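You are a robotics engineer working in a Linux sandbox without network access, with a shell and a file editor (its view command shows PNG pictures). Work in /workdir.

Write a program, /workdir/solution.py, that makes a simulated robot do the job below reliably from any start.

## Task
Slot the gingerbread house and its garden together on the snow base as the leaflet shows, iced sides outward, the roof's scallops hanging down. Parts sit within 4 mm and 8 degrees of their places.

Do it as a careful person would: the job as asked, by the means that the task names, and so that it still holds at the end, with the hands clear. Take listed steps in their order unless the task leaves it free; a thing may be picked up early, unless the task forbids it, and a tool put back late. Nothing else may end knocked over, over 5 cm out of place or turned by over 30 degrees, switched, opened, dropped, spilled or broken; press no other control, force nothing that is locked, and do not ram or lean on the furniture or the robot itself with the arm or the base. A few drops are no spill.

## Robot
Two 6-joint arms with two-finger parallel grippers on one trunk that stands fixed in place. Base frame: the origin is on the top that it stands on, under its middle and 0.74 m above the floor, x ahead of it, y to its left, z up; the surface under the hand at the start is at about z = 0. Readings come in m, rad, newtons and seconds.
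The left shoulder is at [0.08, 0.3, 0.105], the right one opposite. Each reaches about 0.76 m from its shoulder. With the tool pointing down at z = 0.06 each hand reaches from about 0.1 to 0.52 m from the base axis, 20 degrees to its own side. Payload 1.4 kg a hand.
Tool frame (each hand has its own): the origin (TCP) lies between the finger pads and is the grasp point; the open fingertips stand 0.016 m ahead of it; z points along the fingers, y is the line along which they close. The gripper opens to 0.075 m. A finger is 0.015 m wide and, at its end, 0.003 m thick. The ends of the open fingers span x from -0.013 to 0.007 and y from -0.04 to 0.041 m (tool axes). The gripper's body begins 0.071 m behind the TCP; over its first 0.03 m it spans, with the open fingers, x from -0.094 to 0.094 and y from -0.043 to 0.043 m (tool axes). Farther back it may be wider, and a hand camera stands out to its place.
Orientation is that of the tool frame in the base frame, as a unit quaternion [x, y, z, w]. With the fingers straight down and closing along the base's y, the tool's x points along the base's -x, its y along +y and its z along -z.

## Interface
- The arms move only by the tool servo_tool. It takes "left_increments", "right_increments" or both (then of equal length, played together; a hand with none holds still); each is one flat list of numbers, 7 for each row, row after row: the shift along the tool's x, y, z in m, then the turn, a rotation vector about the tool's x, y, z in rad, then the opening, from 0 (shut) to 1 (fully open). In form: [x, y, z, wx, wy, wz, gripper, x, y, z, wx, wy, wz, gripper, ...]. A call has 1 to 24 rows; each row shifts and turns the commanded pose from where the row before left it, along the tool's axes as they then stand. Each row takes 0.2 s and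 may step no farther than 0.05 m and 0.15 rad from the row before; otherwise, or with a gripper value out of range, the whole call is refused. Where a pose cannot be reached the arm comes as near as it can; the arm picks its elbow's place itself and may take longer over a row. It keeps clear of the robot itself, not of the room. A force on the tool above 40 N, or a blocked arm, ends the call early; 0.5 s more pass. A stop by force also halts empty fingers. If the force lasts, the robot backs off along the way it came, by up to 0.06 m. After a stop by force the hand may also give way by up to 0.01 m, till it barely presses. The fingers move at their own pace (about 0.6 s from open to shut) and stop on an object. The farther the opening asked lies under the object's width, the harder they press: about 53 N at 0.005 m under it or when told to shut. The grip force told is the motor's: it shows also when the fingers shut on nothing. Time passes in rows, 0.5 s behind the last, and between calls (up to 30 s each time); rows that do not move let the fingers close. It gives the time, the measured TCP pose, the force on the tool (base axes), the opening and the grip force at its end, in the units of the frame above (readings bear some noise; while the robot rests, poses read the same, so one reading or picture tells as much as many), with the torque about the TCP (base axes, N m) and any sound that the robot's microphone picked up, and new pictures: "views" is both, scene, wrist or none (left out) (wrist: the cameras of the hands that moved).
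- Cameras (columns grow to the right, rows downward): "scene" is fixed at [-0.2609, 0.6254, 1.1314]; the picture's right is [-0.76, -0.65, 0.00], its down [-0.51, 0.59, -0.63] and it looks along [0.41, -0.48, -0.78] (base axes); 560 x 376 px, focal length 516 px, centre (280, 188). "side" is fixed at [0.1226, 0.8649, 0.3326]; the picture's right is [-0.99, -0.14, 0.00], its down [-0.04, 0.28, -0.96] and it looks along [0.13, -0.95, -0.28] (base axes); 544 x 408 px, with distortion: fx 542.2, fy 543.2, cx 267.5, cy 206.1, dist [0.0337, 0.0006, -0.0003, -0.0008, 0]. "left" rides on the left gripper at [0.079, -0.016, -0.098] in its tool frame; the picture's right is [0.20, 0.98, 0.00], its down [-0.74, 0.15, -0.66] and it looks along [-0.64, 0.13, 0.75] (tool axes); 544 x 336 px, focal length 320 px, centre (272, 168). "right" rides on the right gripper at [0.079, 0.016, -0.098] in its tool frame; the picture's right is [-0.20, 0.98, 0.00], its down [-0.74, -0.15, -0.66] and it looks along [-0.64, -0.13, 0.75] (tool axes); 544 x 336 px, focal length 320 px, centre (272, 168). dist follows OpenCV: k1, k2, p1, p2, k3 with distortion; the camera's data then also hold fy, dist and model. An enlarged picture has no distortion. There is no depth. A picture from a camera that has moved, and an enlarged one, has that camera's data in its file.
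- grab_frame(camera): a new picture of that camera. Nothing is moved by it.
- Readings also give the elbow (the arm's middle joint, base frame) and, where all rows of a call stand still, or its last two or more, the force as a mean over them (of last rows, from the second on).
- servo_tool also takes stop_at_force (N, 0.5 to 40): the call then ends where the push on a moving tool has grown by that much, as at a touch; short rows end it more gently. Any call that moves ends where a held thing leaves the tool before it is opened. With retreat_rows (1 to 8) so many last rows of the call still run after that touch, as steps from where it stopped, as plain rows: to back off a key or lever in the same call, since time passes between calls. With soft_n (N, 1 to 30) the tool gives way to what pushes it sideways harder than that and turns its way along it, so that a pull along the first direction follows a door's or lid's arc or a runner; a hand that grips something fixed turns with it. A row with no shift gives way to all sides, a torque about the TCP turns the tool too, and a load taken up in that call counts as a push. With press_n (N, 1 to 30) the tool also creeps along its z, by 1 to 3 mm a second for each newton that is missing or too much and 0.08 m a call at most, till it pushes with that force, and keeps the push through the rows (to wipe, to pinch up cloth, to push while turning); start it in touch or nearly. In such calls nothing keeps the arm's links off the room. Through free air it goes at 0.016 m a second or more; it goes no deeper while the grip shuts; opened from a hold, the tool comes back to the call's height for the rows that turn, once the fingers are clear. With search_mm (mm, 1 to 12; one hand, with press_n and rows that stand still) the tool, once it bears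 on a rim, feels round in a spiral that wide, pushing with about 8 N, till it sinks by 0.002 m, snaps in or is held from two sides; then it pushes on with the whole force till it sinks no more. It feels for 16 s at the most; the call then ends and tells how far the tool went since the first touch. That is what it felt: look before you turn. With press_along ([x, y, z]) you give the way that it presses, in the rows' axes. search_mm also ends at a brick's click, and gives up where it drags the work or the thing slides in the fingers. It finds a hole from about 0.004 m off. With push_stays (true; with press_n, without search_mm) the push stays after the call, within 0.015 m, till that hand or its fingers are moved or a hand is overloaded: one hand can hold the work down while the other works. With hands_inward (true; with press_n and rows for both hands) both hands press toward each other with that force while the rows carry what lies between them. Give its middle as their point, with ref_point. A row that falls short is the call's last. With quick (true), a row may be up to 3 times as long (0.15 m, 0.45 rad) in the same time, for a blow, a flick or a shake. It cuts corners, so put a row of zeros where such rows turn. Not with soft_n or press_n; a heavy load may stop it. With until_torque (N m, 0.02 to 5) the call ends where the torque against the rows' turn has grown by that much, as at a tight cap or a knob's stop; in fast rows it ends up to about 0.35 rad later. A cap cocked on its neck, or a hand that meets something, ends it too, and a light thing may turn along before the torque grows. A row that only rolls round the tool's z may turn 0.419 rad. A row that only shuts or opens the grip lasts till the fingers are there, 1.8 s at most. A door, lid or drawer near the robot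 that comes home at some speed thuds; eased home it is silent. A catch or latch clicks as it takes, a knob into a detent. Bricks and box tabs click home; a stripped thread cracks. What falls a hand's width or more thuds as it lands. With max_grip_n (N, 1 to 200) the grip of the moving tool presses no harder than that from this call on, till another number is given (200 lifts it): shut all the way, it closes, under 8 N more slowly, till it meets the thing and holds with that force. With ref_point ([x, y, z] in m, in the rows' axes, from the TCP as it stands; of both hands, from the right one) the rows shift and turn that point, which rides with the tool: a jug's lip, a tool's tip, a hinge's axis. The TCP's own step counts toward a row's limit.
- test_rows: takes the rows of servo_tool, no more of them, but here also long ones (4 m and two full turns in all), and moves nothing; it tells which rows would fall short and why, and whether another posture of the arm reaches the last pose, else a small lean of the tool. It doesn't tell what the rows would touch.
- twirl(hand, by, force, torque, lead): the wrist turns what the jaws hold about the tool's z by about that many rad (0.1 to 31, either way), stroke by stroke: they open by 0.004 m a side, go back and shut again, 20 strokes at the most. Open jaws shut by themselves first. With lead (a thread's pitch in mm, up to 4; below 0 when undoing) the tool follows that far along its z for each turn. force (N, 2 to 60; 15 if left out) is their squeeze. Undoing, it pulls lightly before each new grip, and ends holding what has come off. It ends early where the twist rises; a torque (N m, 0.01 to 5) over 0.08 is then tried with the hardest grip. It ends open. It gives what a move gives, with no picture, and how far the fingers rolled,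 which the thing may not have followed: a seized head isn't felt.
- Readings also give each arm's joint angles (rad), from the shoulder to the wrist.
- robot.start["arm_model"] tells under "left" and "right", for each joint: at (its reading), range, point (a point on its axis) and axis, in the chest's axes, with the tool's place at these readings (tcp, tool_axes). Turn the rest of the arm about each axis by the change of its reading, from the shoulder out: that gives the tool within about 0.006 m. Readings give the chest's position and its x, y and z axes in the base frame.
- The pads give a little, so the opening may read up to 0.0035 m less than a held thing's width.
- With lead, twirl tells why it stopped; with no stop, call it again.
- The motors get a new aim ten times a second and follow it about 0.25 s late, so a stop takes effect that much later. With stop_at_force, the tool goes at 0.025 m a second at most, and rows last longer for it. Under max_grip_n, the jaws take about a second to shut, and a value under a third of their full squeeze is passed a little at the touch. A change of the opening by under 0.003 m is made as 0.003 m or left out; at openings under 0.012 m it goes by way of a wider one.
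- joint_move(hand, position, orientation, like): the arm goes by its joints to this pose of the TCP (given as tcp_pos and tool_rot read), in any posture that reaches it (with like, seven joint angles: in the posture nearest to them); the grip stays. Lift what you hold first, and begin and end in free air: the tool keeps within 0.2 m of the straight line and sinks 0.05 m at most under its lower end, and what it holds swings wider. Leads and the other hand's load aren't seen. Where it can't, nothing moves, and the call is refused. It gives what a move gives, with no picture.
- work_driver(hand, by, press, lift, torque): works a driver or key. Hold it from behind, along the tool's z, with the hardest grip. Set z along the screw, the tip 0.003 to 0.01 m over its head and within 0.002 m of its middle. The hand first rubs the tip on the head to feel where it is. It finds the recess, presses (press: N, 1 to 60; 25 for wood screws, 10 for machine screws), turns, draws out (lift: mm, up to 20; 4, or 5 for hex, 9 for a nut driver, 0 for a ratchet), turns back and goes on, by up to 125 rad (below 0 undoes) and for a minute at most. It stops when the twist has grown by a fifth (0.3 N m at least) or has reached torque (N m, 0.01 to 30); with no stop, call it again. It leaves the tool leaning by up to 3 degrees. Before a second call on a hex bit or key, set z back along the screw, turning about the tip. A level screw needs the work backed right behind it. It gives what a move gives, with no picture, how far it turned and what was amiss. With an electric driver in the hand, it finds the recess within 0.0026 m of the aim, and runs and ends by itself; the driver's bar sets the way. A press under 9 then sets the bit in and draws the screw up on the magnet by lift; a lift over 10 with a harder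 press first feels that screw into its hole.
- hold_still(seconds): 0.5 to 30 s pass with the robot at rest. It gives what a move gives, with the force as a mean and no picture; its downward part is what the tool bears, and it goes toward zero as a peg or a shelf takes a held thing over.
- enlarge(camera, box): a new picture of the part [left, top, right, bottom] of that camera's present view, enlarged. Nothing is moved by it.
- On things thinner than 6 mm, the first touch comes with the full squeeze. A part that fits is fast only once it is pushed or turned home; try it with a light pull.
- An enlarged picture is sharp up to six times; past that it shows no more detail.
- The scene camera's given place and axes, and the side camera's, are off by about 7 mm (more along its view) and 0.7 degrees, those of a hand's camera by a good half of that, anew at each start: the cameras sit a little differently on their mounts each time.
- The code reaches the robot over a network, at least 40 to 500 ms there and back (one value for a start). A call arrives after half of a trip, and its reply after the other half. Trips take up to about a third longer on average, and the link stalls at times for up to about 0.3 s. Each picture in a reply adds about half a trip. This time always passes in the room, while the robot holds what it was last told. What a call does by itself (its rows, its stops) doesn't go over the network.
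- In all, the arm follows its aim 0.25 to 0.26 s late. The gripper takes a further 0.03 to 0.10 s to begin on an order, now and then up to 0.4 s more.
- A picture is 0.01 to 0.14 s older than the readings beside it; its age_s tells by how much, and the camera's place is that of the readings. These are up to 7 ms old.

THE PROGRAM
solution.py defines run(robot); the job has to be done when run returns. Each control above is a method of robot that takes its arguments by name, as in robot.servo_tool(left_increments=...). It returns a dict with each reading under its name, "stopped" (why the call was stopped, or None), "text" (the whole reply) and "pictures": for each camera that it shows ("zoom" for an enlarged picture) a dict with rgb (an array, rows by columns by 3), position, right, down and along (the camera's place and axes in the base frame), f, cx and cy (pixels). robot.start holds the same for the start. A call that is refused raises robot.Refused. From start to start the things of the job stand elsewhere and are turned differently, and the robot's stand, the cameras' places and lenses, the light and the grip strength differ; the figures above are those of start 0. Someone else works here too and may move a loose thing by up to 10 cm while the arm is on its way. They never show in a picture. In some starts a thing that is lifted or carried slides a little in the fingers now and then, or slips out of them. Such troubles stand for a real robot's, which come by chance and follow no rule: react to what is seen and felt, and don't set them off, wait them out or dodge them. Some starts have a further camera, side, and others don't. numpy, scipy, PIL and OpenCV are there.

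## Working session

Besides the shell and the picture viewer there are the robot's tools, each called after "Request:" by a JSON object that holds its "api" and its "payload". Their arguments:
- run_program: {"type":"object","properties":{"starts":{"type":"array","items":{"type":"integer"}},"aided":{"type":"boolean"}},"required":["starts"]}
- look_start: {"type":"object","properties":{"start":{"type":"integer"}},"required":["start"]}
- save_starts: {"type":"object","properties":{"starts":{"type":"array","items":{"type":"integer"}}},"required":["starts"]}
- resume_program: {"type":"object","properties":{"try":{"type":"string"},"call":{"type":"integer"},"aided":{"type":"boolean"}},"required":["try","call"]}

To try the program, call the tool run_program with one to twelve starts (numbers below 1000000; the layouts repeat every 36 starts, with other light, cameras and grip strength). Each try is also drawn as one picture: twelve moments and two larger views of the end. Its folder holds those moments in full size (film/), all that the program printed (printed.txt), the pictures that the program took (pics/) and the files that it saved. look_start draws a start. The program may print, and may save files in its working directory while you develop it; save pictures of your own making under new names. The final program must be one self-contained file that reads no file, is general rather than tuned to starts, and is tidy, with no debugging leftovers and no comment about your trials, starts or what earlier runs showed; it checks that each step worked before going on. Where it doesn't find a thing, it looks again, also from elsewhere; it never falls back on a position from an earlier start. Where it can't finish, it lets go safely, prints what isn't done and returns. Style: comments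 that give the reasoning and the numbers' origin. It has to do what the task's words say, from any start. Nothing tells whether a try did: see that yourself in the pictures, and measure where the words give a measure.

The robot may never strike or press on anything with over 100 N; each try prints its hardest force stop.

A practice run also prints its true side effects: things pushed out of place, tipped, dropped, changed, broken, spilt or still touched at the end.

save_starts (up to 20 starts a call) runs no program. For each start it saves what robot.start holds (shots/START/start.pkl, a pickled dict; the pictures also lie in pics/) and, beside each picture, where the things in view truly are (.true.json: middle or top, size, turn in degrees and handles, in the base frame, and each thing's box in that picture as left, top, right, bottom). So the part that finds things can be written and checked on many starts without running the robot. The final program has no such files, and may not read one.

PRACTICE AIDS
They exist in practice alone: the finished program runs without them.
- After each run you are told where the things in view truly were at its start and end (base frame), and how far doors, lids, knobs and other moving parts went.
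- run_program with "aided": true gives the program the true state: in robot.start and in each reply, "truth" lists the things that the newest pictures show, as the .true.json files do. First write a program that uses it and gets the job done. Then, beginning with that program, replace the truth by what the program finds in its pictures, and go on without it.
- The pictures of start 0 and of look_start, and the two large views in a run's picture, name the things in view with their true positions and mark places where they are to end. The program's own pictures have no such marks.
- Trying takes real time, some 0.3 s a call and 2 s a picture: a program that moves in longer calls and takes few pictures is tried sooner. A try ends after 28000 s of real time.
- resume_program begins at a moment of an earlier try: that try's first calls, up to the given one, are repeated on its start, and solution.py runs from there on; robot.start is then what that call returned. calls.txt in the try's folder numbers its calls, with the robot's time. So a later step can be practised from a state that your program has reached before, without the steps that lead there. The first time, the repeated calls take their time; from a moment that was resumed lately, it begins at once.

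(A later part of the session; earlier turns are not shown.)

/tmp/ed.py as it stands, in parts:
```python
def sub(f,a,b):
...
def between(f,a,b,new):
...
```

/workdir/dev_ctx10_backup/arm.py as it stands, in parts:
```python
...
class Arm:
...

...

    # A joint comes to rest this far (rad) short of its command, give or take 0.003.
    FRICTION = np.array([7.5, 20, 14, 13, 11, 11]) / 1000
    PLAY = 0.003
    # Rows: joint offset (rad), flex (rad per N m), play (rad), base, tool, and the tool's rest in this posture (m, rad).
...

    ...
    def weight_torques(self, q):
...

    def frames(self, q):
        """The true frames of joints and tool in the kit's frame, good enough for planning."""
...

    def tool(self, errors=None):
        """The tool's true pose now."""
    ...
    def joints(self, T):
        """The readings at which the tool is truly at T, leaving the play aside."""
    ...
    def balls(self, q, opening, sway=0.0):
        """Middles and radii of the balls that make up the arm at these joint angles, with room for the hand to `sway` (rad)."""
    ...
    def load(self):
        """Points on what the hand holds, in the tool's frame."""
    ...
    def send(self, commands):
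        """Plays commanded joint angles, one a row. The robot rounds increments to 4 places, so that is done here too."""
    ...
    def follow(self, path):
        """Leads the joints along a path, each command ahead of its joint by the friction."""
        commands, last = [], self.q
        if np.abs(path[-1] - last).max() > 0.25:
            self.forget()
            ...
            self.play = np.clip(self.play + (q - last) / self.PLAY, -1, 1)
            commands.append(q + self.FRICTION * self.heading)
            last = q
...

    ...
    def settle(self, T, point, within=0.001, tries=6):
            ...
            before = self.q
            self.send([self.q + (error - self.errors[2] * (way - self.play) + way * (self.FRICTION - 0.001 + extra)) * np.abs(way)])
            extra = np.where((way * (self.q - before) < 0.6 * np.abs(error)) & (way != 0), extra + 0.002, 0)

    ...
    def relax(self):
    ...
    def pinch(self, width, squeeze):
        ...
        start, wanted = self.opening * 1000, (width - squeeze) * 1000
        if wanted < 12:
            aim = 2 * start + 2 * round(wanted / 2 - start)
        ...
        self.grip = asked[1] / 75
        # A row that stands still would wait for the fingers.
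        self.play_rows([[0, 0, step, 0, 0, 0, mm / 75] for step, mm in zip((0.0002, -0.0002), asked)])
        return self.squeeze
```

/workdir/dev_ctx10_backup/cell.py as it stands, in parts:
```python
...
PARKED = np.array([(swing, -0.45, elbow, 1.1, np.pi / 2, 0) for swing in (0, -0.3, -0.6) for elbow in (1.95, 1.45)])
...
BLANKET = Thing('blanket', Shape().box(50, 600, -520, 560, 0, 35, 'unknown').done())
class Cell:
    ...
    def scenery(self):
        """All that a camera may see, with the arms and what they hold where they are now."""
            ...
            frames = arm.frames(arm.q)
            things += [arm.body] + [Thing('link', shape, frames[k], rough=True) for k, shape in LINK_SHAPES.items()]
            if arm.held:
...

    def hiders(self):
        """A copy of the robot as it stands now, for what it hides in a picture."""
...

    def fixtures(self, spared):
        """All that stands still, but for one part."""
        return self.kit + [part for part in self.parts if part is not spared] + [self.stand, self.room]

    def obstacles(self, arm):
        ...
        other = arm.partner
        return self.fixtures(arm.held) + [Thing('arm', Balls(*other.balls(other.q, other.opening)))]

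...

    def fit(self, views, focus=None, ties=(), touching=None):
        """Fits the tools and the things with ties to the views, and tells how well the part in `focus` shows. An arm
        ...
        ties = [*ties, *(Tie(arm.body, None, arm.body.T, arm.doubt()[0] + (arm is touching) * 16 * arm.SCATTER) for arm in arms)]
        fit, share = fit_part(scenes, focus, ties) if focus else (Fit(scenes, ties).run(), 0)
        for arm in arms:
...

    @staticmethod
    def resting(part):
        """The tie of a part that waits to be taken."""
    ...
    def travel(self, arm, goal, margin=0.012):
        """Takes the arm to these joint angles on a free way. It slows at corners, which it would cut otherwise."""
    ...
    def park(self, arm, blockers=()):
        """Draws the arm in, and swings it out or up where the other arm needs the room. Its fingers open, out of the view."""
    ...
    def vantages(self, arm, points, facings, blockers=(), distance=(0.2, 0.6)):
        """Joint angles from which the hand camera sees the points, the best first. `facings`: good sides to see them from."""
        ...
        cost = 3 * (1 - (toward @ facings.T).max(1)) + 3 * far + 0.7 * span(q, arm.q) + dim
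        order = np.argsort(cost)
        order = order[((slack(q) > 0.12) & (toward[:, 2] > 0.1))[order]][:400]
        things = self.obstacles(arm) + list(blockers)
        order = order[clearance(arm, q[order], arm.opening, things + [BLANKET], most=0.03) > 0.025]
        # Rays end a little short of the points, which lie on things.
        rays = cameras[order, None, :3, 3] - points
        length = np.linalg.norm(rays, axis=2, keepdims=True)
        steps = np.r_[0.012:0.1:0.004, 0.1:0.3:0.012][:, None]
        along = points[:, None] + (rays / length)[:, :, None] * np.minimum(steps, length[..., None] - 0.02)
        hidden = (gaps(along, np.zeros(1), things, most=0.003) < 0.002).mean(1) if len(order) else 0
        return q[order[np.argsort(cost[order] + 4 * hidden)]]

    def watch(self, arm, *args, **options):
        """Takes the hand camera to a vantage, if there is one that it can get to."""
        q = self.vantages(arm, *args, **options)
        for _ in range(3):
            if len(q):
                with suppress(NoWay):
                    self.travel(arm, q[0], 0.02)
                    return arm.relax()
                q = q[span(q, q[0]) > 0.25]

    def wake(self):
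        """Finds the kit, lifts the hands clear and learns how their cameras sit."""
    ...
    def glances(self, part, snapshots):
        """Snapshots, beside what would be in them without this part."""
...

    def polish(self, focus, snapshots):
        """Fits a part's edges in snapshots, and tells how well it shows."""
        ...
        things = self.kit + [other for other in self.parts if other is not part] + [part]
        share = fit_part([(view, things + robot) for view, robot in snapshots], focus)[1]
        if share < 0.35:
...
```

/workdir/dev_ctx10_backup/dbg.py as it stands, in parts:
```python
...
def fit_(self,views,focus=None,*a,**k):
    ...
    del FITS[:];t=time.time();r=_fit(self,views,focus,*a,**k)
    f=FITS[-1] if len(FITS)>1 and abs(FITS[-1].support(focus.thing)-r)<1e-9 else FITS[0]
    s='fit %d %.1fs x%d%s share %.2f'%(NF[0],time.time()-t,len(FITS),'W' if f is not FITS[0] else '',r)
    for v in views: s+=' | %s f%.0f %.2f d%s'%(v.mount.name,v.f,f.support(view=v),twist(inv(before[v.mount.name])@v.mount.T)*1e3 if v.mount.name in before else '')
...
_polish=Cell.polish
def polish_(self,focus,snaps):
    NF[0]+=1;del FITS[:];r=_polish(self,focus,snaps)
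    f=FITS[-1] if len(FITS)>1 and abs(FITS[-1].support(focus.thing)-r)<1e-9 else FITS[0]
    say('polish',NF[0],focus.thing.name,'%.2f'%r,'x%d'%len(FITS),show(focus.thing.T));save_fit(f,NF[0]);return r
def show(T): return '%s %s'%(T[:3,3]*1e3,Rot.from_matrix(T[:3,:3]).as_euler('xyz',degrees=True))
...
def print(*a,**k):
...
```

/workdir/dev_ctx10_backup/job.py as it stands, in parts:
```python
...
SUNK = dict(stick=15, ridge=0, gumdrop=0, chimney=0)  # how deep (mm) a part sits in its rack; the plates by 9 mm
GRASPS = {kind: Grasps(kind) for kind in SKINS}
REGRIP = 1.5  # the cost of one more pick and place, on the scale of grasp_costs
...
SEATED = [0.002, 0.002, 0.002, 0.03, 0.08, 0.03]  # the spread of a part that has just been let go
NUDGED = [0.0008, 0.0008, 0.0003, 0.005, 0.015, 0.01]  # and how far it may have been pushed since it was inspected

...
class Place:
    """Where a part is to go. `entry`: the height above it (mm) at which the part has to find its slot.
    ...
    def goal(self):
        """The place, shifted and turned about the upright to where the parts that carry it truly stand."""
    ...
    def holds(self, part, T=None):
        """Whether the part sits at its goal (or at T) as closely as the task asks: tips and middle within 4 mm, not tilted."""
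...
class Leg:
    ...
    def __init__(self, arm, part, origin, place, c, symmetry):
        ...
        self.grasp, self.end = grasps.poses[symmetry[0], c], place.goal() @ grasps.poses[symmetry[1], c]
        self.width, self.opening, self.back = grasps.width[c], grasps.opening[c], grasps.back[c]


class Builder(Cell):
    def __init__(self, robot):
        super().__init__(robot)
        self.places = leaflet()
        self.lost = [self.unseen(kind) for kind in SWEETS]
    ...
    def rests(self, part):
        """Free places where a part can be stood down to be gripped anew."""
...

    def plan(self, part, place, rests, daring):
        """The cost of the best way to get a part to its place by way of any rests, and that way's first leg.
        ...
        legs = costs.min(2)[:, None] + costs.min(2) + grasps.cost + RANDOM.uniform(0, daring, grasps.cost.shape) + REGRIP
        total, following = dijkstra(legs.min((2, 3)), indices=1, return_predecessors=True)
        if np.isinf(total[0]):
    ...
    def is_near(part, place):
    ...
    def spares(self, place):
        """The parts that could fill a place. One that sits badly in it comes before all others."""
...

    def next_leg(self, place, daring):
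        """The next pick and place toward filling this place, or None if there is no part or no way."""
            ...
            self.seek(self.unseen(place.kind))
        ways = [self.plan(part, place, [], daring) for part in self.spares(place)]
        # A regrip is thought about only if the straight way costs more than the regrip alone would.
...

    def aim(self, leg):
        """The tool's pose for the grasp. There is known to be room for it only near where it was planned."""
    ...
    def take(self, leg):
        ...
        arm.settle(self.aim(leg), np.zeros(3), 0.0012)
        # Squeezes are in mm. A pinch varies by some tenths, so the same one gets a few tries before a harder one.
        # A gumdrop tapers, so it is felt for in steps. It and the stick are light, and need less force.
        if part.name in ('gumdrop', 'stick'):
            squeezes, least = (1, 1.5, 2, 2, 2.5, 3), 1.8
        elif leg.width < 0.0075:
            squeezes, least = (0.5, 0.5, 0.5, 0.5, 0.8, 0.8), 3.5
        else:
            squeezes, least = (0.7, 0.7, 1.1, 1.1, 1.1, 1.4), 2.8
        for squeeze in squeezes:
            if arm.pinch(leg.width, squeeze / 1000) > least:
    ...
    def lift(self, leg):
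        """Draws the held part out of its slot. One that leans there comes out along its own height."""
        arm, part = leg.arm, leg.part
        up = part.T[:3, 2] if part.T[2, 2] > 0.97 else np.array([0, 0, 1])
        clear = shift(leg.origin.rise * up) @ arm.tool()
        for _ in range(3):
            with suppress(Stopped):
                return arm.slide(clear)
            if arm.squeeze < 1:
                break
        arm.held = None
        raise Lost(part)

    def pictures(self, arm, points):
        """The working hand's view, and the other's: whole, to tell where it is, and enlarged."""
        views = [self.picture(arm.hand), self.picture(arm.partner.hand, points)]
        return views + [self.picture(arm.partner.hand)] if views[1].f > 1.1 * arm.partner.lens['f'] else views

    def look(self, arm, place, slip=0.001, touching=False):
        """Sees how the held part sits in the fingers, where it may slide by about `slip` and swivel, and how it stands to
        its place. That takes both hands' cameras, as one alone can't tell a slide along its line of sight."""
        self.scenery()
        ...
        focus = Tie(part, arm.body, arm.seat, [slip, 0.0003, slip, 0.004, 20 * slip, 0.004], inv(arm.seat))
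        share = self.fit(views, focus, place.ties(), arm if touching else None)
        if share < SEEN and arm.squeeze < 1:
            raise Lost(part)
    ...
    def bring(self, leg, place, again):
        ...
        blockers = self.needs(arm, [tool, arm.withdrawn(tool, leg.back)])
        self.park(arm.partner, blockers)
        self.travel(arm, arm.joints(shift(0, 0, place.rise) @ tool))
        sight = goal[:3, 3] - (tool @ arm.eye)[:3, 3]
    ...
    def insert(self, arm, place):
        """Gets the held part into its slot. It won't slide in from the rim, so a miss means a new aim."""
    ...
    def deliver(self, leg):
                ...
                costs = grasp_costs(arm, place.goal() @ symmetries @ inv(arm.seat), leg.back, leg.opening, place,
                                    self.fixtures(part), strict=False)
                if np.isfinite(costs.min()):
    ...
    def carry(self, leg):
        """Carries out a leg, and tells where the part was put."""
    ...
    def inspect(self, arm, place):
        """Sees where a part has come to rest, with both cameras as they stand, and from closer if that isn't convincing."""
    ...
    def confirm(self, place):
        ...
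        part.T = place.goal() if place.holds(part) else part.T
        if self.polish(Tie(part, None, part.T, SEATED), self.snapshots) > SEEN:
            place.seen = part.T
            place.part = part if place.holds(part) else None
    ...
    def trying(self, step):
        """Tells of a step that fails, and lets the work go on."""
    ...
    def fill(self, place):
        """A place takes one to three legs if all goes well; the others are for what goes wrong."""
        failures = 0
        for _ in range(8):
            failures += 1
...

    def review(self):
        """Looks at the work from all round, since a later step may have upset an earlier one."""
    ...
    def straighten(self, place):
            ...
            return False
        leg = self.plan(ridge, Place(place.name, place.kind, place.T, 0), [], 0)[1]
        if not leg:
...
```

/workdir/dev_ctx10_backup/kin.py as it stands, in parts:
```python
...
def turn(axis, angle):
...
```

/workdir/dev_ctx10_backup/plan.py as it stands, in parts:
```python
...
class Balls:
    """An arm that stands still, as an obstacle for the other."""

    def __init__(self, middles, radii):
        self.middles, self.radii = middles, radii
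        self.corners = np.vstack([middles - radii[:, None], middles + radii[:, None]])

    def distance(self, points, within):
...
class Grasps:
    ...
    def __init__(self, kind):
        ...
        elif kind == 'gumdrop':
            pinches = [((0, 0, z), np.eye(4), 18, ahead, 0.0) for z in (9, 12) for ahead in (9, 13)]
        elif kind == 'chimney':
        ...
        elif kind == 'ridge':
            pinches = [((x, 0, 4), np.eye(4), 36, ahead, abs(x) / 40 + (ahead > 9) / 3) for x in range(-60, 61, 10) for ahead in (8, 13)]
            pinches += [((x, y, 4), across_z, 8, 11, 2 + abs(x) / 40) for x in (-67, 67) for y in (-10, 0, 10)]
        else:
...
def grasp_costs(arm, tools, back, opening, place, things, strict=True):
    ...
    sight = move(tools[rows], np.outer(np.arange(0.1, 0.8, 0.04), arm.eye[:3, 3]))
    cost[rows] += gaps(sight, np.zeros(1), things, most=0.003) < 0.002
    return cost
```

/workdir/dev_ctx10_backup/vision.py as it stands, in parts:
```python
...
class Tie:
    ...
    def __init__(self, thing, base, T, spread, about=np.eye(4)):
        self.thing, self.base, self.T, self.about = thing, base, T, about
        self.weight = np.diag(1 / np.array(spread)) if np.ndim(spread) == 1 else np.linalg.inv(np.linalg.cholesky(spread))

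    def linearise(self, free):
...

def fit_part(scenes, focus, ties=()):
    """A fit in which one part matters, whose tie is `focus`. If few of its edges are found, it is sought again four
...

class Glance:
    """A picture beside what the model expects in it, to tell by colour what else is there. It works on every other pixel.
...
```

```bash
cd /workdir; for d in runs/05[1-4]_start*; do grep -B7 '> confirm' $d/log.txt | grep -E 'polish|likeness|confirm' | cut -c1-120 | sed "s|^|${d:5} |"; done | head -50; for d in runs/05[1-4]_start*; do grep -B6 '> inspect' $d/log.txt | grep -E '^ +(gumdrop|chimney|stick) ' | awk '{printf "%s %s; ", substr($1,1,3), $2}'; echo; done; cat dev/off.py
```

```text
051_start1 [885 1998] polish 142 chimney 0.65 x2 [401.9  24.5 145. ] [ -2.2 -45.4  -0.7]
051_start1 [885 1998]   > confirm (10) chimney EMPTY 
051_start1 [1159 2613] polish 194 man 0.73 x1 [286.4 -47.8  17.2] [0.2 0.8 0.6]
051_start1 [1159 2613]   > confirm (9) man [286.4 -47.8  17.2] [0.2 0.8 0.6] 
051_start16 [710 1288] polish 116 gumdrop 0.62 x1 [365.1  25.6 139.5] [-0.1  0.8  0.1]
051_start16 [710 1288]   > confirm (8) front gumdrop [365.1  25.6 139.5] [-0.1  0.8  0.1] 
051_start16 [963 1734] polish 156 man 0.60 x1 [286.7 -46.9  17.3] [1.3 1.  0.4]
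051_start16 [963 1734]   > confirm (9) man [286.7 -46.9  17.3] [1.3 1.  0.4] 
051_start16 [1072 1923] polish 179 tree 0.68 x1 [287.4  97.4  17.1] [-0.1 -0.  -1. ]
051_start16 [1072 1924] polish 180 stick 0.67 x1 [301.4  -0.8  17.1] [0.5 0.1 0.6]
051_start16 [1072 1924] polish 181 stick 0.81 x1 [301.6  50.6  16.7] [ 0.3 -0.3 -0.2]
051_start16 [1072 1925] polish 182 chimney 0.69 x2 [398.8  25.5 139.7] [ 0.3  0.3 -1. ]
051_start16 [1080 1939] polish 185 chimney 0.66 x1 [400.2  25.2 138.9] [-0.1 -2.2 -0.7]
051_start16 [1080 1939]   > confirm (8) chimney EMPTY 
051_start16 [1169 2043] polish 210 tree 0.68 x1 [287.4  97.4  16.9] [-0.   0.1 -0.7]
051_start16 [1169 2043] polish 211 stick 0.73 x1 [301.7  -0.8  17.1] [0.5 0.2 0.6]
051_start16 [1169 2044] polish 212 stick 0.79 x1 [301.8  50.7  16.7] [ 0.2 -0.4 -0.2]
051_start16 [1169 2044] polish 213 gumdrop 0.71 x1 [367.4  25.5 139.5] [-0.1  1.3  0.1]
051_start16 [1178 2060] polish 216 gumdrop 0.71 x1 [366.7  25.7 139. ] [0.  3.1 0. ]
051_start16 [1178 2060]   > confirm (9) front gumdrop EMPTY 
051_start2 [545 1072] polish 97 gumdrop 0.59 x1 [425.4  24.1 140.2] [0.4 3.3 0. ]
051_start2 [545 1072]   > confirm (8) back gumdrop [425.4  24.1 140.2] [0.4 3.3 0. ] 
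051_start2 [845 1662] polish 145 man 0.62 x1 [286.9 -47.7  16.6] [0.1 1.2 0.1]
051_start2 [845 1662]   > confirm (10) man [286.9 -47.7  16.6] [0.1 1.2 0.1] 
051_start4 [907 1834] polish 150 man 0.59 x1 [287.  -47.   16.9] [ 1.2  1.  -0.3]
051_start4 [907 1834]   > confirm (9) man [287.  -47.   16.9] [ 1.2  1.  -0.3] 
051_start5 [971 1791] polish 162 stick 0.75 x1 [301.5  -1.1  17.4] [-0.1  0.1  0. ]
051_start5 [971 1791]   > confirm (7) right stick [301.5  -1.1  17.4] [-0.1  0.1  0. ] 
051_start5 [1086 2004] polish 179 man 0.61 x1 [287.  -47.7  16.9] [-0.2  0.7  1. ]
051_start5 [1086 2004]   > confirm (9) man [287.  -47.7  16.9] [-0.2  0.7  1. ] 
054_start0 [892 1755] polish 167 stick 0.42 x2 [301.9  50.6  17.2] [ 0.3 -0.3  0. ]
054_start0 [892 1755]   > likeness (0) stick [301.9  50.6  17.2] [ 0.3 -0.3  0. ] 0.12
054_start0 [892 1755]   > confirm (11) left stick [302.  51.  17.] [0. 0. 0.] 
054_start0 [1046 2051] polish 192 man 0.71 x1 [287.2 -47.4  16.8] [0.3 0.3 0.8]
054_start0 [1046 2051]   > confirm (8) man [287.2 -47.4  16.8] [0.3 0.3 0.8] 
054_start1 [1044 2230] polish 167 man 0.62 x1 [287.  -47.7  17.1] [0.3 1.4 0.1]
054_start1 [1044 2230]   > confirm (9) man [287.  -47.7  17.1] [0.3 1.4 0.1] 
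054_start16 [667 1156] polish 114 gumdrop 0.56 x1 [361.4  24.5 140.7] [ 0.3  0.5 -0.3]
054_start16 [667 1156]   > confirm (9) front gumdrop [361.4  24.5 140.7] [ 0.3  0.5 -0.3] 
054_start16 [932 1639] polish 157 man 0.65 x1 [287.6 -47.2  16.4] [-0.  -0.2  0.1]
054_start16 [932 1639]   > confirm (8) man [287.6 -47.2  16.4] [-0.  -0.2  0.1] 
054_start6 [963 1823] polish 153 man 0.59 x1 [287.3 -47.7  16.4] [-0.2  0.4  0.6]
054_start6 [963 1823]   > confirm (9) man [287.3 -47.7  16.4] [-0.2  0.4  0.6] 
054_start6 [1258 2365] polish 225 gumdrop 0.28 x2 [365.8  26.7 141.1] [ 0.   0.  -0.1]
054_start6 [1258 2365]   > likeness (0) gumdrop [365.8  26.7 141.1] [ 0.   0.  -0.1] 0.41
054_start6 [1258 2365]   > confirm (10) front gumdrop [365.8  26.7 141.1] [ 0.   0.  -0.1] 
gum 0.58; gum 0.67; 
gum 0.70; gum 0.86; chi 0.05; sti 0.69; sti 0.32; sti 0.65; 
gum 0.81; gum 0.44; chi 0.63; sti 0.70; sti 0.76; 
gum 0.45; gum 0.50; chi 0.50; sti 0.63; sti 0.55; sti 0.59; sti 0.56; 
gum 0.88; gum 0.67; chi 0.56; sti 0.41; sti 0.69; sti 0.66; sti 0.53; 
gum 0.60; gum 0.80; chi 0.49; sti 0.19; sti 0.57; sti 0.00; 


gum 0.68; gum 0.88; sti 0.14; sti 0.49; sti 0.52; 
gum 0.77; gum 0.84; chi 0.60; sti 0.52; sti 0.72; sti 0.33; sti 0.63; 
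gum 0.83; gum 0.41; chi 0.75; sti 0.60; sti 0.72; sti 0.55; 

gum 0.80; chi 0.65; sti 0.16; sti 0.64; sti 0.69; sti 0.58; 
sti 0.58; sti 0.73; 
# offline helper: a fake robot from a saved start
from dbg import *
class FakeRobot: pass
def fake(s):
    r=FakeRobot();r.start=pickle.load(open(f'/workdir/shots/{s}/start.pkl','rb'))
    c=Builder(r);c.locate(r.start['pictures']);return c
import dbg
from v import sheet
def refit(d,n):
    c,views,a,k=load(f'/workdir/runs/{d}/f{n:03d}.pkl',FakeRobot())
    return c,views,a,k
def wire(view,things,box,scale,only=None):
    """crop with thin model edges"""
    x0,y0,x1,y1=box
    im=cv2.resize(np.ascontiguousarray(view.rgb[y0:y1,x0:x1,::-1]),None,fx=scale,fy=scale,interpolation=cv2.INTER_CUBIC)
    pts,al,ow=Probes.edge_points(view,things,.35,[])
    px,z=view.project(pts);ok=(px>(x0,y0)).all(1)&(px<(x1,y1)).all(1)&(z>.02);px=px[ok];z=z[ok]
    dep=Caster(view,things).cast(px[:,None]+np.array([[.03,.02],[-.03,-.02],[.02,-.03],[-.02,.03]]))[1].max(1)
    for q in px[dep>z-.0012]: cv2.circle(im,tuple(np.rint(((q-(x0,y0)+.5)*scale-.5)*16).astype(int)),10,(0,255,0),-1,cv2.LINE_AA,4)
    return im
```

```bash
cd /workdir; cat > /tmp/c1.py <<'E'
import sys,warnings; sys.path.insert(0,'/workdir/dev'); warnings.simplefilter('ignore')
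from off import *
def get(d,n):
    c,views,a,k=refit(d,n); c.fit(views); robot=c.hiders(); c.snapshots.append((views[0].fix(),robot)); return c
for d,n,name in (('054_start6',224,'front gumdrop'),('054_start16',113,'front gumdrop'),('051_start1',141,'chimney')):
    try: c=get(d,n)
    except Exception as e: print(d,e);continue
    place=[p for p in c.places if p.name==name][0];part=place.part
    gl=c.glances(part,c.snapshots);spots=part.shape.spots(80)
    print(d,len(c.snapshots),show(place.goal()),vote(gl,spots,place.goal()))
    for rep in range(3):
        best=place.goal();mid=part.shape.middle
        for narrowing in (1,.4,.15):
            v=RANDOM.standard_normal((1000,6))*narrowing*np.array([.006,.006,.003,.5,.5,.1])
            draws=np.array([best@about(mid,screw(x)) for x in v]);s=vote(gl,spots,draws);best=draws[s.argmax()]
        part.T=best
        sh=c.polish(Tie(part,None,best,[.002]*3+[.1,.1,.1],shift(mid)),c.snapshots)
        print('  %.2f'%s.max(),show(best),move(best,mid)*1e3,'-> %.2f'%sh,show(part.T),move(part.T,mid)*1e3,place.holds(part))
E
python3 /tmp/c1.py; grep -i -A3 'gumdrop' runs/054_start6/printed.txt | head
```

```text
054_start6 2 [365.8  26.7 141.1] [ 0.   0.  -0.1] 0.40830648738605596
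  0.63 [361.8  26.2 147. ] [-25.8  54.5 -18.5] [370.4  28.1 152.5] -> 0.69 [361.9  26.9 148. ] [-23.1  54.5 -16.6] [370.5  28.6 153.6] False
  0.65 [361.6  26.8 147.5] [-37.   50.7 -31.4] [370.3  28.8 152.7] -> 0.67 [361.8  27.  148. ] [-34.2  48.9 -31. ] [370.3  28.7 153.6] False
  0.63 [364.9  25.2 143.5] [-19.9  28.9  -4.3] [369.8  28.3 152. ] -> 0.57 [364.7  25.5 144.4] [-18.6  28.7  -4.5] [369.7  28.4 153. ] False
054_start16 2 [362.1  25.4 141.1] [ 0.   0.  -0.3] 0.29310985149102003
  0.53 [360.2  19.5 147.6] [-49.2   2.7  -7.4] [361.5  27.3 154.4] -> 0.42 [361.   17.9 146.1] [-49.1   0.1  -4.3] [361.6  25.7 152.9] False
  0.52 [365.4  20.5 142.9] [-34.9  -5.1   7.2] [364.   26.2 151.4] -> 0.30 [365.4  20.5 142.9] [-34.9  -5.1   7.2] [364.   26.2 151.4] False
  0.53 [364.1  18.  144.9] [-42.4 -20.4  -9.2] [362.6  25.4 152. ] -> 0.52 [363.8  16.9 144.3] [-42.9 -22.9  -7.2] [361.8  24.3 151.3] False
051_start1 2 [397.5  25.9 141.3] [0.  0.  0.2] 0.019642331828142172
  0.32 [400.7  31.4 132.8] [ 24.7 -41.9  -2. ] [389.5  24.3 145. ] -> 0.68 [401.1  26.4 147.7] [ -0.8 -46.5  -0.9] [388.1  26.9 160.1] False
  0.31 [404.3  26.9 151.5] [ 11.3 -56.7  -5.6] [389.3  24.8 161.2] -> 0.54 [402.8  28.6 148.7] [  2.7 -49.8  -0.3] [389.   27.9 160.3] False
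  0.33 [398.5  25.9 144. ] [  7.6 -42.   -1. ] [386.5  23.7 157.3] -> 0.70 [401.3  26.3 147.4] [ -0.5 -46.5  -0.9] [388.2  26.7 159.7] False
front gumdrop: out of reach
front gumdrop: out of reach
front gumdrop: out of reach
front gumdrop: out of reach
front gumdrop: the hand is held up
left fence: the hand is held up
front gumdrop: out of reach
front gumdrop: out of reach
front gumdrop: out of reach
front gumdrop: out of reach
```

```bash
cd /workdir; rm -rf dev_ctx12_backup; cp -r dev dev_ctx12_backup; cat > /tmp/e1.py <<'E'
import sys; sys.path.insert(0,'/tmp')
from ed import *
# friction
sub('arm.py','''    # A joint comes to rest this far (rad) short of its command, give or take 0.003.
    FRICTION = np.array([7.5, 20, 14, 13, 11, 11]) / 1000
''','''    # A joint comes to rest this far (rad) short of its command, give or take 0.003, and farther for each N m that it bears.
    FRICTION, DRAG = np.array([(7, 6.3, 16.5, 12.5, 12.5, 11), (0, 1.9, 0, 5.5, 0, 0)]) / 1000
''')
sub('arm.py','''    def frames(self, q):''','''    def friction(self, q):
        return self.FRICTION + self.DRAG * np.abs(self.weight_torques(q))

    def frames(self, q):''')
sub('arm.py','''        commands, last = [], self.q
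''','''        commands, last, friction = [], self.q, self.friction(path[-1])
''')
sub('arm.py','commands.append(q + self.FRICTION * self.heading)','commands.append(q + friction * self.heading)')
sub('arm.py','''            self.send([self.q + (error - self.errors[2] * (way - self.play) + way * (self.FRICTION - 0.001 + extra)) * np.abs(way)])
''','''            self.send([self.q + (error - self.errors[2] * (way - self.play) + way * (self.friction(self.q) + extra)) * np.abs(way)])
''')
# pinch
between('arm.py','''        if wanted < 12:''','''        # A row that stands still''','''        step = 2 if wanted < 12 else 1
        aim = step * (start + round(wanted / step - start))
        asked = (aim + 0.5 if step == 2 else wanted, min(aim + 1.35, width * 1000 + 0.3))
        self.grip = asked[1] / 75
''')
sub('arm.py','''[[0, 0, step, 0, 0, 0, mm / 75] for step, mm in''','''[[0, 0, z, 0, 0, 0, mm / 75] for z, mm in''')
sub('plan.py','np.eye(4), 18, ahead','np.eye(4), 17, ahead')
sub('plan.py','''            pinches = [((x, 0, 4), np.eye(4), 36, ahead, abs(x) / 40 + (ahead > 9) / 3) for x in range(-60, 61, 10) for ahead in (8, 13)]
''','''            # The roofs come up close under it, so the shallower the grip, the more the hand may lean.
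            pinches = [((x, 0, z), np.eye(4), 36, ahead, abs(x) / 40 + (z - 4) / 8)
                       for x in range(-60, 61, 10) for z, ahead in ((4, 8), (5, 13), (7, 13))]
''')
sub('plan.py','''    cost[rows] += gaps(sight, np.zeros(1), things, most=0.003) < 0.002''','''    cost[rows] += 1.5 * (gaps(sight, np.zeros(1), things, most=0.003) < 0.002)''')
between('job.py','''        # Squeezes are in mm.''','''        for squeeze in squeezes''','''        # Squeezes are in mm. A pinch varies by some tenths, so the same one gets a few tries before a harder one.
        # A gumdrop tapers, so it is felt for in steps. It and the stick are light, and need less force.
        if part.name in ('gumdrop', 'stick'):
            squeezes, least = (1.1, 1.5, 2, 2, 2.5, 3), 1.8
        elif leg.width < 0.0075:
            squeezes, least = (0.5, 0.5, 0.5, 0.5, 0.8, 0.8), 3.5
        else:
            squeezes, least = (1.1, 1.1, 1.1, 1.1, 1.4, 1.4), 2.8
''')
# fits from upset poses
between('vision.py','def fit_part(','class Glance','''def fit_part(scenes, focus, ties=(), upsets=()):
    """A fit in which one part matters, whose tie is `focus`. If few of its edges are found, it is sought again farther
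    afield, and then as if it had been turned by each of the `upsets`. That finds chance likenesses too, so it has to do
    clearly better."""
    things = [tie.thing for tie in (focus, *ties)]
    before, bar = [thing.T for thing in things], -1
    for k, upset in enumerate(focus.about @ np.array([np.eye(4), np.eye(4), *upsets]) @ inv(focus.about)):
        for thing, T in zip(things, [before[0] @ upset, *before[1:]]):
            thing.T = T
        fit = Fit(scenes, [focus.loosened(upset) if k else focus, *ties]).run()
        share = fit.support(focus.thing)
        if share > bar:
            best_fit, best_share, poses = fit, share, [thing.T for thing in things]
            bar = share if k else max(SEEN, share + 0.15)
        if best_share > (0.4 if k == 1 else 0.55):
            break
    for thing, T in zip(things, poses):
        thing.T = T
    return best_fit, best_share


''')
sub('vision.py','''        self.weight = np.diag(1 / np.array(spread)) if np.ndim(spread) == 1 else np.linalg.inv(np.linalg.cholesky(spread))
''','''        self.covariance = np.diag(np.square(spread)) if np.ndim(spread) == 1 else spread
        self.weight = np.linalg.inv(np.linalg.cholesky(self.covariance))

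    def loosened(self, upset):
        """This tie with four times the spread, for a thing that has been moved by `upset`."""
        return Tie(self.thing, self.base, self.T @ upset, 16 * self.covariance, self.about)
''')
sub('cell.py','''    def fit(self, views, focus=None, ties=(), touching=None):''','''    def fit(self, views, focus=None, ties=(), touching=None, upsets=()):''')
sub('cell.py','fit_part(scenes, focus, ties) if focus','fit_part(scenes, focus, ties, upsets) if focus')
sub('cell.py','''    def polish(self, focus, snapshots):''','''    def polish(self, focus, snapshots, upsets=()):''')
sub('cell.py','''for view, robot in snapshots], focus)[1]''','''for view, robot in snapshots], focus, upsets=upsets)[1]''')
sub('dbg.py','''    f=FITS[-1] if len(FITS)>1 and abs(FITS[-1].support(focus.thing)-r)<1e-9 else FITS[0]
    s=''','''    f=min(FITS,key=lambda f:abs(f.support(focus.thing)-r)) if focus else FITS[0]
    s=''')
sub('dbg.py','''def polish_(self,focus,snaps):
    NF[0]+=1;del FITS[:];r=_polish(self,focus,snaps)
    f=FITS[-1] if len(FITS)>1 and abs(FITS[-1].support(focus.thing)-r)<1e-9 else FITS[0]
''','''def polish_(self,focus,snaps,*a):
    NF[0]+=1;del FITS[:];r=_polish(self,focus,snaps,*a)
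    f=min(FITS,key=lambda f:abs(f.support(focus.thing)-r))
''')
E
python3 /tmp/e1.py; cat > /tmp/c2.py <<'E'
import sys,warnings; sys.path.insert(0,'/workdir/dev'); warnings.simplefilter('ignore')
from off import *
def get(d,n):
    c,views,a,k=refit(d,n); c.fit(views); robot=c.hiders(); c.snapshots.append((views[0].fix(),robot)); return c
for d,n,name in (('054_start6',224,'front gumdrop'),('054_start16',113,'front gumdrop'),('051_start1',141,'chimney')):
    c=get(d,n)
    place=[p for p in c.places if p.name==name][0];part=place.part
    for N,a,h in ((4,.75,0.002),(8,.75,.002),(8,.75,.004),(6,.7,.003)):
        ups=[screw([0,0,h,a*np.cos(t),a*np.sin(t),0]) for t in np.arange(N)*2*np.pi/N]
        part.T=place.goal();mid=part.shape.middle;del FITS[:];t=time.time()
        sh=c.polish(Tie(part,None,part.T,SEATED,shift(mid)),c.snapshots,ups)
        print(d,N,len(FITS),'%.1fs'%(time.time()-t),'-> %.2f'%sh,show(part.T),move(part.T,mid)*1e3,place.holds(part))
E
python3 /tmp/c2.py; grep -n -E 'SEATJUMP|> (take|lift|bring|look)' runs/054_start6/log.txt | awk -F'[][ ]' '$2>1130 && $2<1260' | cut -c1-170 | head -20
```

```text
054_start6 4 4 0.8s -> 0.59 [361.1  26.8 145.6] [-4.3 47.5  1.1] [368.7  27.7 152.5] False
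054_start6 8 5 0.9s -> 0.59 [361.1  26.8 145.6] [-4.3 47.5  1.1] [368.7  27.7 152.5] False
054_start6 8 5 0.9s -> 0.62 [361.4  27.1 145.9] [-4.5 47.3  1.1] [368.9  28.  152.9] False
054_start6 6 5 1.3s -> 0.55 [363.5  25.6 145.2] [-19.2  34.   -7.7] [369.3  28.3 153.3] False
054_start16 4 1 0.1s -> 0.56 [361.3  24.5 140.7] [ 0.2  0.8 -0.3] [361.5  24.5 151.1] True
054_start16 8 1 0.1s -> 0.56 [361.3  24.5 140.7] [ 0.2  0.8 -0.3] [361.5  24.5 151.1] True
054_start16 8 1 0.1s -> 0.56 [361.3  24.5 140.7] [ 0.2  0.8 -0.3] [361.5  24.5 151.1] True
054_start16 6 1 0.1s -> 0.56 [361.3  24.5 140.7] [ 0.2  0.8 -0.3] [361.5  24.5 151.1] True
051_start1 4 2 1.0s -> 0.60 [401.7  25.3 146.3] [ -1.3 -46.4  -0.2] [388.6  25.8 158.7] False
051_start1 8 2 1.0s -> 0.60 [401.7  25.3 146.3] [ -1.3 -46.4  -0.2] [388.6  25.8 158.7] False
051_start1 8 2 1.0s -> 0.60 [401.7  25.3 146.3] [ -1.3 -46.4  -0.2] [388.6  25.8 158.7] False
051_start1 6 2 1.0s -> 0.60 [401.7  25.3 146.3] [ -1.3 -46.4  -0.2] [388.6  25.8 158.7] False
865:[1150 2195]   > take (9) left tcp [ 195.7 -137.2   18.5] [-178.6  -30.5    2. ] open 17.1 F1.9 
867:[1151 2197]   > lift (1) left tcp [ 196.9 -136.8   25.7] [-177.2  -30.4    0.8] open 17.1 F1.5 
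870:[1154 2202]   > look (2) l tips [0.3 1.6 1.7 0.3 1.6 1.7] rot [ 1.3 -0.6 -0.3] F1.3 f[ 0.1 -6.1 -0.7] 0.51
871:[1154 2202]   > bring (3) l tips [0.3 1.6 1.7 0.3 1.6 1.7] rot [ 1.3 -0.6 -0.3] F1.3 f[ 0.1 -6.1 -0.7] 
875:[1161 2212]   > look (2) l tips [1.2 1.4 0.2 1.2 1.4 0.2] rot [ 1.1 -0.8 -0.2] F1.6 f[-0.1  3.6 -0.2] 0.54
878:[1167 2223]   > look (2) l tips [ 0.1  0.6 -1.   0.1  0.6 -1. ] rot [ 1.  -0.6 -0.4] F1.6 f[0.1 2.5 0.5] 0.58
882:[1170 2226]   > look (2) l tips [ 0.4  0.6 -2.6  0.4  0.6 -2.6] rot [ 1.2 -0.8 -0.4] F1.2 f[-0.4  3.1  1.7] 0.59
895:[1189 2247]   > take (11) left tcp [ 195.8 -135.1   21. ] [-178.2  -30.5    1.3] open 16.5 F2.2 
897:[1190 2249]   > lift (1) left tcp [ 195.8 -132.8   27.7] [-176.2  -30.4   -0.4] open 16.5 F2.8 
901:[1197 2263]   > look (3) l tips [ 0.2 -2.6 18.1  0.2 -2.6 18.1] rot [ 1.6  0.7 -0.3] F3.1 f[-0.7 -0.8  0. ] 0.27
905:[1203 2278]   > look (3) l tips [ 0.2 -2.3 16.4  0.2 -2.3 16.4] rot [1.8 0.9 0. ] F3.0 f[0.1 0.8 0.8] 0.12
909:[1208 2285]   > look (3) l tips [ 0.3 -1.8 15.8  0.3 -1.8 15.8] rot [ 1.9  0.9 -0.1] F3.6 f[-0.3  0.5  0. ] 0.25
910:[1208 2285]   > bring (18) l tips [ 0.3 -1.8 15.8  0.3 -1.8 15.8] rot [ 1.9  0.9 -0.1] F3.6 f[-0.3  0.5  0. ] 
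915:[1216 2292]   > look (3) l tips [ 1.8 -2.8 13.7  1.8 -2.8 13.7] rot [ 0.5 -0.1  0.1] F3.2 f[-1.6  4.2 -1.7] 0.08
919:[1229 2311]   > look (3) l tips [-1.4  6.2 16.8 -1.4  6.2 16.8] rot [ 3.3  0.7 -0.2] F2.9 f[-0.6  2.9 -1.6] 0.15
924:[1243 2335]   > look (3) l tips [3.7 3.3 3.4 3.7 3.3 3.4] rot [ 5.8  0.1 -0.2] F4.5 f[-2.3  4.2  2.2] 0.26
```

```bash
cd /workdir; sed -n 898,925p runs/054_start6/log.txt | grep -o 'fit [0-9]*' | tr '\n' ' '; cat > /tmp/c3.py <<'E'
import sys,warnings; sys.path.insert(0,'/workdir/dev'); warnings.simplefilter('ignore')
from off import *
for n in range(215,222):
  for U in ((.5,-.5),(.4,-.4,.8,-.8)):
    c,views,a,k=refit('054_start6',n)
    f=a[0]
    if f is None or f.base is None: continue
    f.covariance=np.linalg.inv(f.weight.T@f.weight)
    arm=[x for x in c.arms.values() if x.held][0];s0=arm.seat
    del FITS[:];t=time.time()
    sh=c.fit(views,*a,**k,upsets=turn(1,np.array(U)))
    print(n,U,len(FITS),'%.1fs'%(time.time()-t),'%.2f'%sh,twist(arm.seat@inv(s0))*1e3,show(arm.tool()@arm.seat))
E
python3 /tmp/c3.py
```

```text
fit 216 fit 217 fit 218 fit 219 fit 220 fit 221 216 (0.5, -0.5) 4 3.0s 0.27 [ 0.  0. -0.  0.  0.  0.] [365.5  24.  158.8] [ 1.6  0.7 -0.4]
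216 (0.4, -0.4, 0.8, -0.8) 6 4.6s 0.27 [ 0.  0. -0.  0.  0.  0.] [365.5  24.  158.8] [ 1.6  0.7 -0.4]
217 (0.5, -0.5) 4 3.2s 0.12 [ 0.  0. -0.  0.  0.  0.] [365.4  24.8 157.2] [ 1.8  0.9 -0.3]
217 (0.4, -0.4, 0.8, -0.8) 6 4.4s 0.12 [ 0.  0. -0.  0.  0.  0.] [365.4  24.8 157.2] [ 1.8  0.9 -0.3]
218 (0.5, -0.5) 4 2.8s 0.25 [ 0.  0. -0.  0.  0.  0.] [365.3  25.1 156.6] [ 1.9  1.  -0.3]
218 (0.4, -0.4, 0.8, -0.8) 6 4.3s 0.25 [ 0.  0. -0.  0.  0.  0.] [365.3  25.1 156.6] [ 1.9  1.  -0.3]
219 (0.5, -0.5) 4 2.8s 0.08 [ 0.  0. -0.  0.  0.  0.] [366.9  24.1 154.6] [ 0.5 -0.1 -0.3]
219 (0.4, -0.4, 0.8, -0.8) 6 4.3s 0.08 [ 0.  0. -0.  0.  0.  0.] [366.9  24.1 154.6] [ 0.5 -0.1 -0.3]
220 (0.5, -0.5) 4 2.9s 0.15 [ 0.  0. -0.  0.  0.  0.] [363.7  32.8 157.6] [ 3.3  0.7 -0.2]
220 (0.4, -0.4, 0.8, -0.8) 6 4.3s 0.15 [ 0.  0. -0.  0.  0.  0.] [363.7  32.8 157.6] [ 3.3  0.7 -0.2]
221 (0.5, -0.5) 4 2.8s 0.26 [ 0.  0. -0.  0.  0.  0.] [371.   29.8 144.5] [ 5.8  0.  -0.1]
221 (0.4, -0.4, 0.8, -0.8) 6 4.3s 0.26 [ 0.  0. -0.  0.  0.  0.] [371.   29.8 144.5] [ 5.8  0.  -0.1]
```

```bash
cd /workdir; python3 -c "
import cv2,numpy as np
a=[cv2.imread('runs/054_start6/f%03d.jpg'%n)[:,:1088] for n in (216,218,220)]
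W=max(i.shape[1] for i in a)
cv2.imwrite('/tmp/a.jpg',np.vstack([np.pad(i,((0,0),(0,W-i.shape[1]),(0,0))) for i in a]))"
```

```text
(no output)
```

View /tmp/a.jpg

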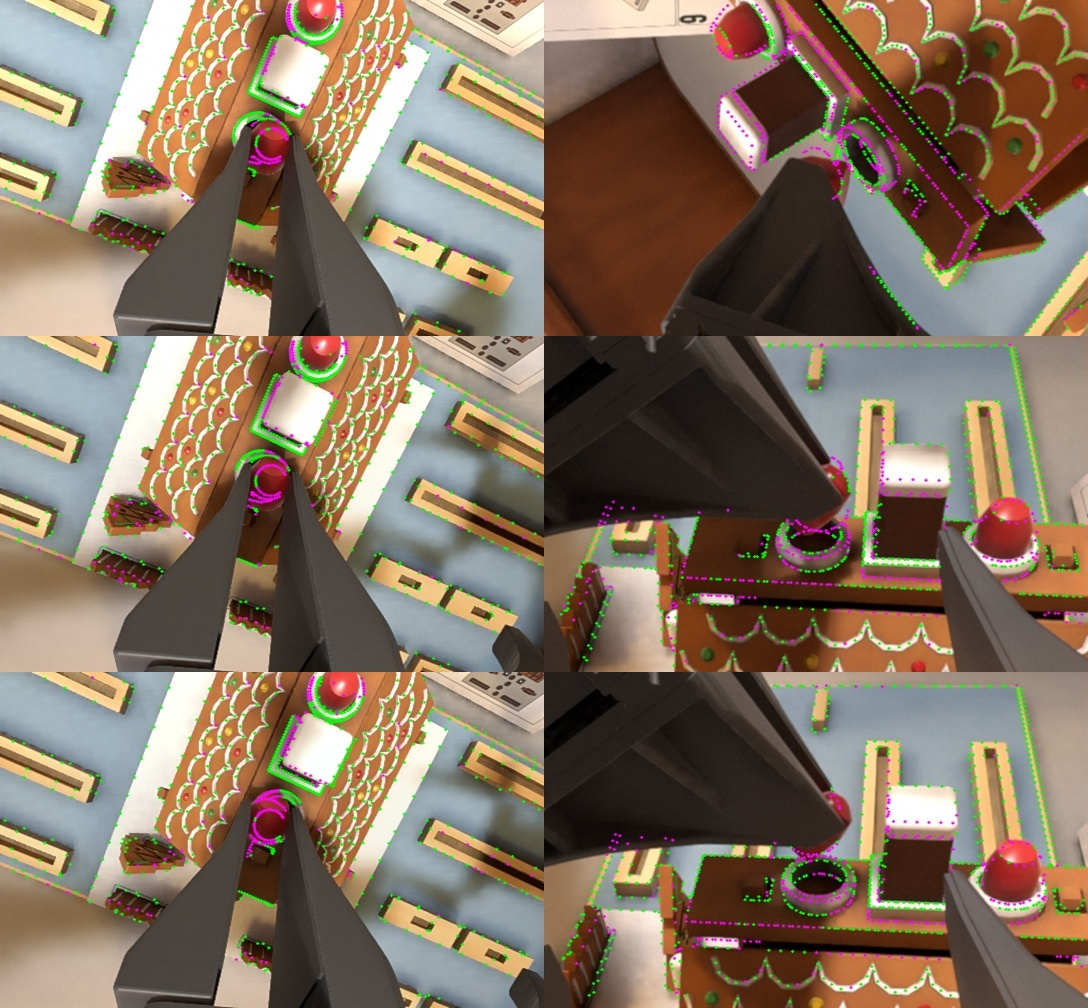

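```bash
cd /workdir; cat > /tmp/e2.py <<'E'
import sys; sys.path.insert(0,'/tmp')
from ed import *
# the other arm as an obstacle
sub('plan.py','''    """An arm that stands still, as an obstacle for the other."""

    def __init__(self, middles, radii):
        self.middles, self.radii = middles, radii
        self.corners = np.vstack([middles - radii[:, None], middles + radii[:, None]])
''','''    """An arm that stands still, as an obstacle for the other. The robot itself stops its arms short of each other,
    so the balls are made larger than life."""

    def __init__(self, middles, radii):
        self.middles, self.radii = middles, radii + 0.012
        self.corners = np.vstack([middles - self.radii[:, None], middles + self.radii[:, None]])
''')
sub('cell.py','''    def fixtures(self, spared):
        """All that stands still, but for one part."""
        return self.kit + [part for part in self.parts if part is not spared] + [self.stand, self.room]
''','''    def fixtures(self, arm, spared):
        """All that can't get out of an arm's way, the other arm's foot included, but for one part."""
        foot = Thing('arm', Balls(*(values[:4] for values in arm.partner.balls(PARKED[1], 0))))
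        return self.kit + [part for part in self.parts if part is not spared] + [self.stand, self.room, foot]
''')
sub('cell.py','return self.fixtures(arm.held) +','return self.fixtures(arm, arm.held) +')
sub('cell.py',"""[Thing('link', shape, frames[k], rough=True) for k""","""[Thing(arm.hand, shape, frames[k], rough=True) for k""")
between('cell.py','''        order = np.argsort(cost)
''','''    def wake(self)''','''        order = np.argsort(cost)
        order = order[((slack(q) > 0.12) & (toward[:, 2] > 0.1))[order]][:1200]
        order = order[clearance(arm, q[order], arm.opening, self.obstacles(arm) + [*blockers, BLANKET], most=0.03) > 0.025]
        # Of those that look from about the same side, the best one stays.
        order = order[np.sort(np.unique(np.rint(4 * toward[order]), axis=0, return_index=True)[1])]
        screens = [thing for thing in self.scenery() if thing.name != arm.hand and thing is not arm.partner.held]
        for k in order:
            view = View(arm.lens, Thing('camera', None, cameras[k]))
            px, depth = view.project(points)
            cost[k] += 4 * np.mean(Caster(view, screens).cast(px)[1] < depth - 0.004)
        return q[order[np.argsort(cost[order])]]

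    def watch(self, arm, *args, **options):
        """Takes the hand camera to a vantage, if there is one that it can get to."""
        q = self.vantages(arm, *args, **options)
        for _ in range(3):
            if len(q):
                with suppress(Stopped):
                    self.travel(arm, q[0], 0.02)
                    return arm.relax()
                q = q[span(q, q[0]) > 0.25]

''')
# planning with a memory of failures
between('job.py','    def plan(self, part','        total, following','''    def plan(self, part, place, rests=(), failed=(), strict=True):
        """The cost of the best way to get a part to its place by way of any rests, and that way's first leg.
        Whatever is like a leg that has `failed` costs more."""
        grasps, arms = GRASPS[part.name], list(self.arms.values())
        entry = place.entry * 1000 if self.is_near(part, place) else SUNK.get(part.name, 9)
        stops = [Place('origin', part.name, part.T, entry), place, *rests]

        def cost(arm, stop):
            tools = stop.goal() @ grasps.poses
            return (grasp_costs(arm, tools, grasps.back, grasps.opening, stop, self.fixtures(arm, part), strict)
                    + sum(leg.likeness(tools) for leg in failed if leg.arm is arm))
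        costs = np.array([[cost(arm, stop) for arm in arms] for stop in stops])
        legs = costs.min(2)[:, None] + costs.min(2) + grasps.cost + REGRIP
''')
sub('job.py','''        self.width, self.opening, self.back = grasps.width[c], grasps.opening[c], grasps.back[c]
''','''        self.width, self.opening, self.back = grasps.width[c], grasps.opening[c], grasps.back[c]

    def likeness(self, tools):
        """How alike poses of this arm's tool are to the leg's ends: 1 at either, 0.15 from about 35 degrees or 0.17 m off."""
        off = [np.linalg.norm((tools - T) * (1, 1, 1, 5), axis=(-2, -1)) for T in (self.origin.T @ self.grasp, self.end)]
        return np.maximum(1 - np.min(off, 0), 0.15)
''')
sub('job.py','def next_leg(self, place, daring):','def next_leg(self, place, failed):')
between('job.py','        ways = [self.plan(part, place, [], daring)','    def aim(self','''        ways = [self.plan(part, place, failed=failed) for part in self.spares(place)]
        # A regrip is thought about only if the straight way costs more than the regrip alone would, and a tight way last.
        for strict, bearable in ((True, 2 * REGRIP + 1), (False, 1000)):
            if all(cost > bearable for cost, leg in ways):
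                ways = [self.plan(part, place, self.rests(part), failed, strict) for part in self.spares(place)]
        return min(ways, key=lambda way: way[0])[1] if ways else None

''')
sub('job.py','''self.plan(ridge, Place(place.name, place.kind, place.T, 0), [], 0)[1]''','''self.plan(ridge, Place(place.name, place.kind, place.T, 0))[1]''')
sub('job.py','self.fixtures(part), strict=False','self.fixtures(arm, part), strict=False')
between('job.py','        failures = 0\n','    def review(self)','''        failed = []
        for _ in range(8):
            with self.trying(place.name):
                leg = self.next_leg(place, failed[1:])  # a single failure may be bad luck
                if not leg:
                    print(f'{place.name}: no part was found that a hand can take there')
                    return
                failed.append(leg)
                end = self.carry(leg)
                if end is place:
                    place.part, place.seen = leg.part, leg.part.T
                    self.inspect(leg.arm, place)
                elif end is leg.place:
                    failed.pop()
            if place.part or len(failed) > 4:
                return

''')
# lifting away from a neighbour
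sub('job.py','''        """Draws the held part out of its slot. One that leans there comes out along its own height."""
        arm, part = leg.arm, leg.part
        up = part.T[:3, 2] if part.T[2, 2] > 0.97 else np.array([0, 0, 1])
        clear = shift(leg.origin.rise * up) @ arm.tool()
''','''        """Draws the held part out of its slot. One that leans there comes out along its own height, and a loose one
        is drawn away from whatever it lies beside."""
        arm, part = leg.arm, leg.part
        up = part.T[:3, 2] if part.T[2, 2] > 0.97 else np.array([0, 0, 1])
        if part.name in SWEETS and not leg.origin.entry:
            ups = up + 0.3 * np.array([(0, 0, 0), (1, 0, 0), (-1, 0, 0), (0, 1, 0), (0, -1, 0)])
            halfway = arm.joints(shift(0.007 * ups) @ arm.tool())
            up = ups[np.nan_to_num(clearance(arm, halfway, arm.opening, self.obstacles(arm), arm.load(), 0.003)).argmax()]
        clear = shift(leg.origin.rise * up) @ arm.tool()
''')
sub('job.py','''arm if touching else None)
''','''arm if touching else None, turn(1, np.array([-0.5, 0.5])))
''')
between('job.py','''        self.park(arm.partner, blockers)
        self.travel''','''    @staticmethod
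    def misses''','''        with suppress(Stopped):
            self.park(arm.partner, blockers)
        self.travel(arm, arm.joints(shift(0, 0, place.rise) @ tool))
        sight = goal[:3, 3] - (tool @ arm.eye)[:3, 3]
        aside = np.array([sight[1], -sight[0], 0]) / np.hypot(*sight[:2])
        # To be seen: the part's foot as it enters, and the lower end of its body, which the fingers may hide.
        points = [move(shift(0, 0, height) @ goal, skin[skin[:, 2] < top]) for height, top in ((place.entry + 0.004, 0.001), (place.rise, 0.03))]
        points = np.vstack([group[::len(group) // 10 + 1] for group in points])
        for chance in (0.4 * again, 0.4, 0.6):
            facings = np.array([aside, -aside]) + (0, 0, 0.6) + RANDOM.uniform(-1, 1, (2, 3)) * chance + (0, 0, chance)
            self.watch(arm.partner, points, facings, blockers)
            if self.look(arm, place, 0.002) > 0.4:
                return

''')
sub('job.py','''        if self.polish(Tie(part, None, part.T, SEATED), self.snapshots) > SEEN:
''','''        if self.polish(Tie(part, None, part.T, SEATED, shift(part.shape.middle)), self.snapshots, ASKEW) > SEEN:
''')
sub('job.py','''NUDGED = [''','''ASKEW = [screw((0, 0, 0.003, x, y, 0)) for x, y in ((0.75, 0), (-0.75, 0), (0, 0.75), (0, -0.75))]  # caught on a rim
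NUDGED = [''')
E
python3 /tmp/e2.py; grep -n "ASKEW = " -B2 -A2 dev/job.py
```

```text
13-CLEARINGS = [(245, -340), (310, -340), (280, -200), (420, 390)]  # bare spots on the mat (mm)
14-SEATED = [0.002, 0.002, 0.002, 0.03, 0.08, 0.03]  # the spread of a part that has just been let go
15:ASKEW = [screw((0, 0, 0.003, x, y, 0)) for x, y in ((0.75, 0), (-0.75, 0), (0, 0.75), (0, -0.75))]  # caught on a rim
16-NUDGED = [0.0008, 0.0008, 0.0003, 0.005, 0.015, 0.01]  # and how far it may have been pushed since it was inspected
17-
```

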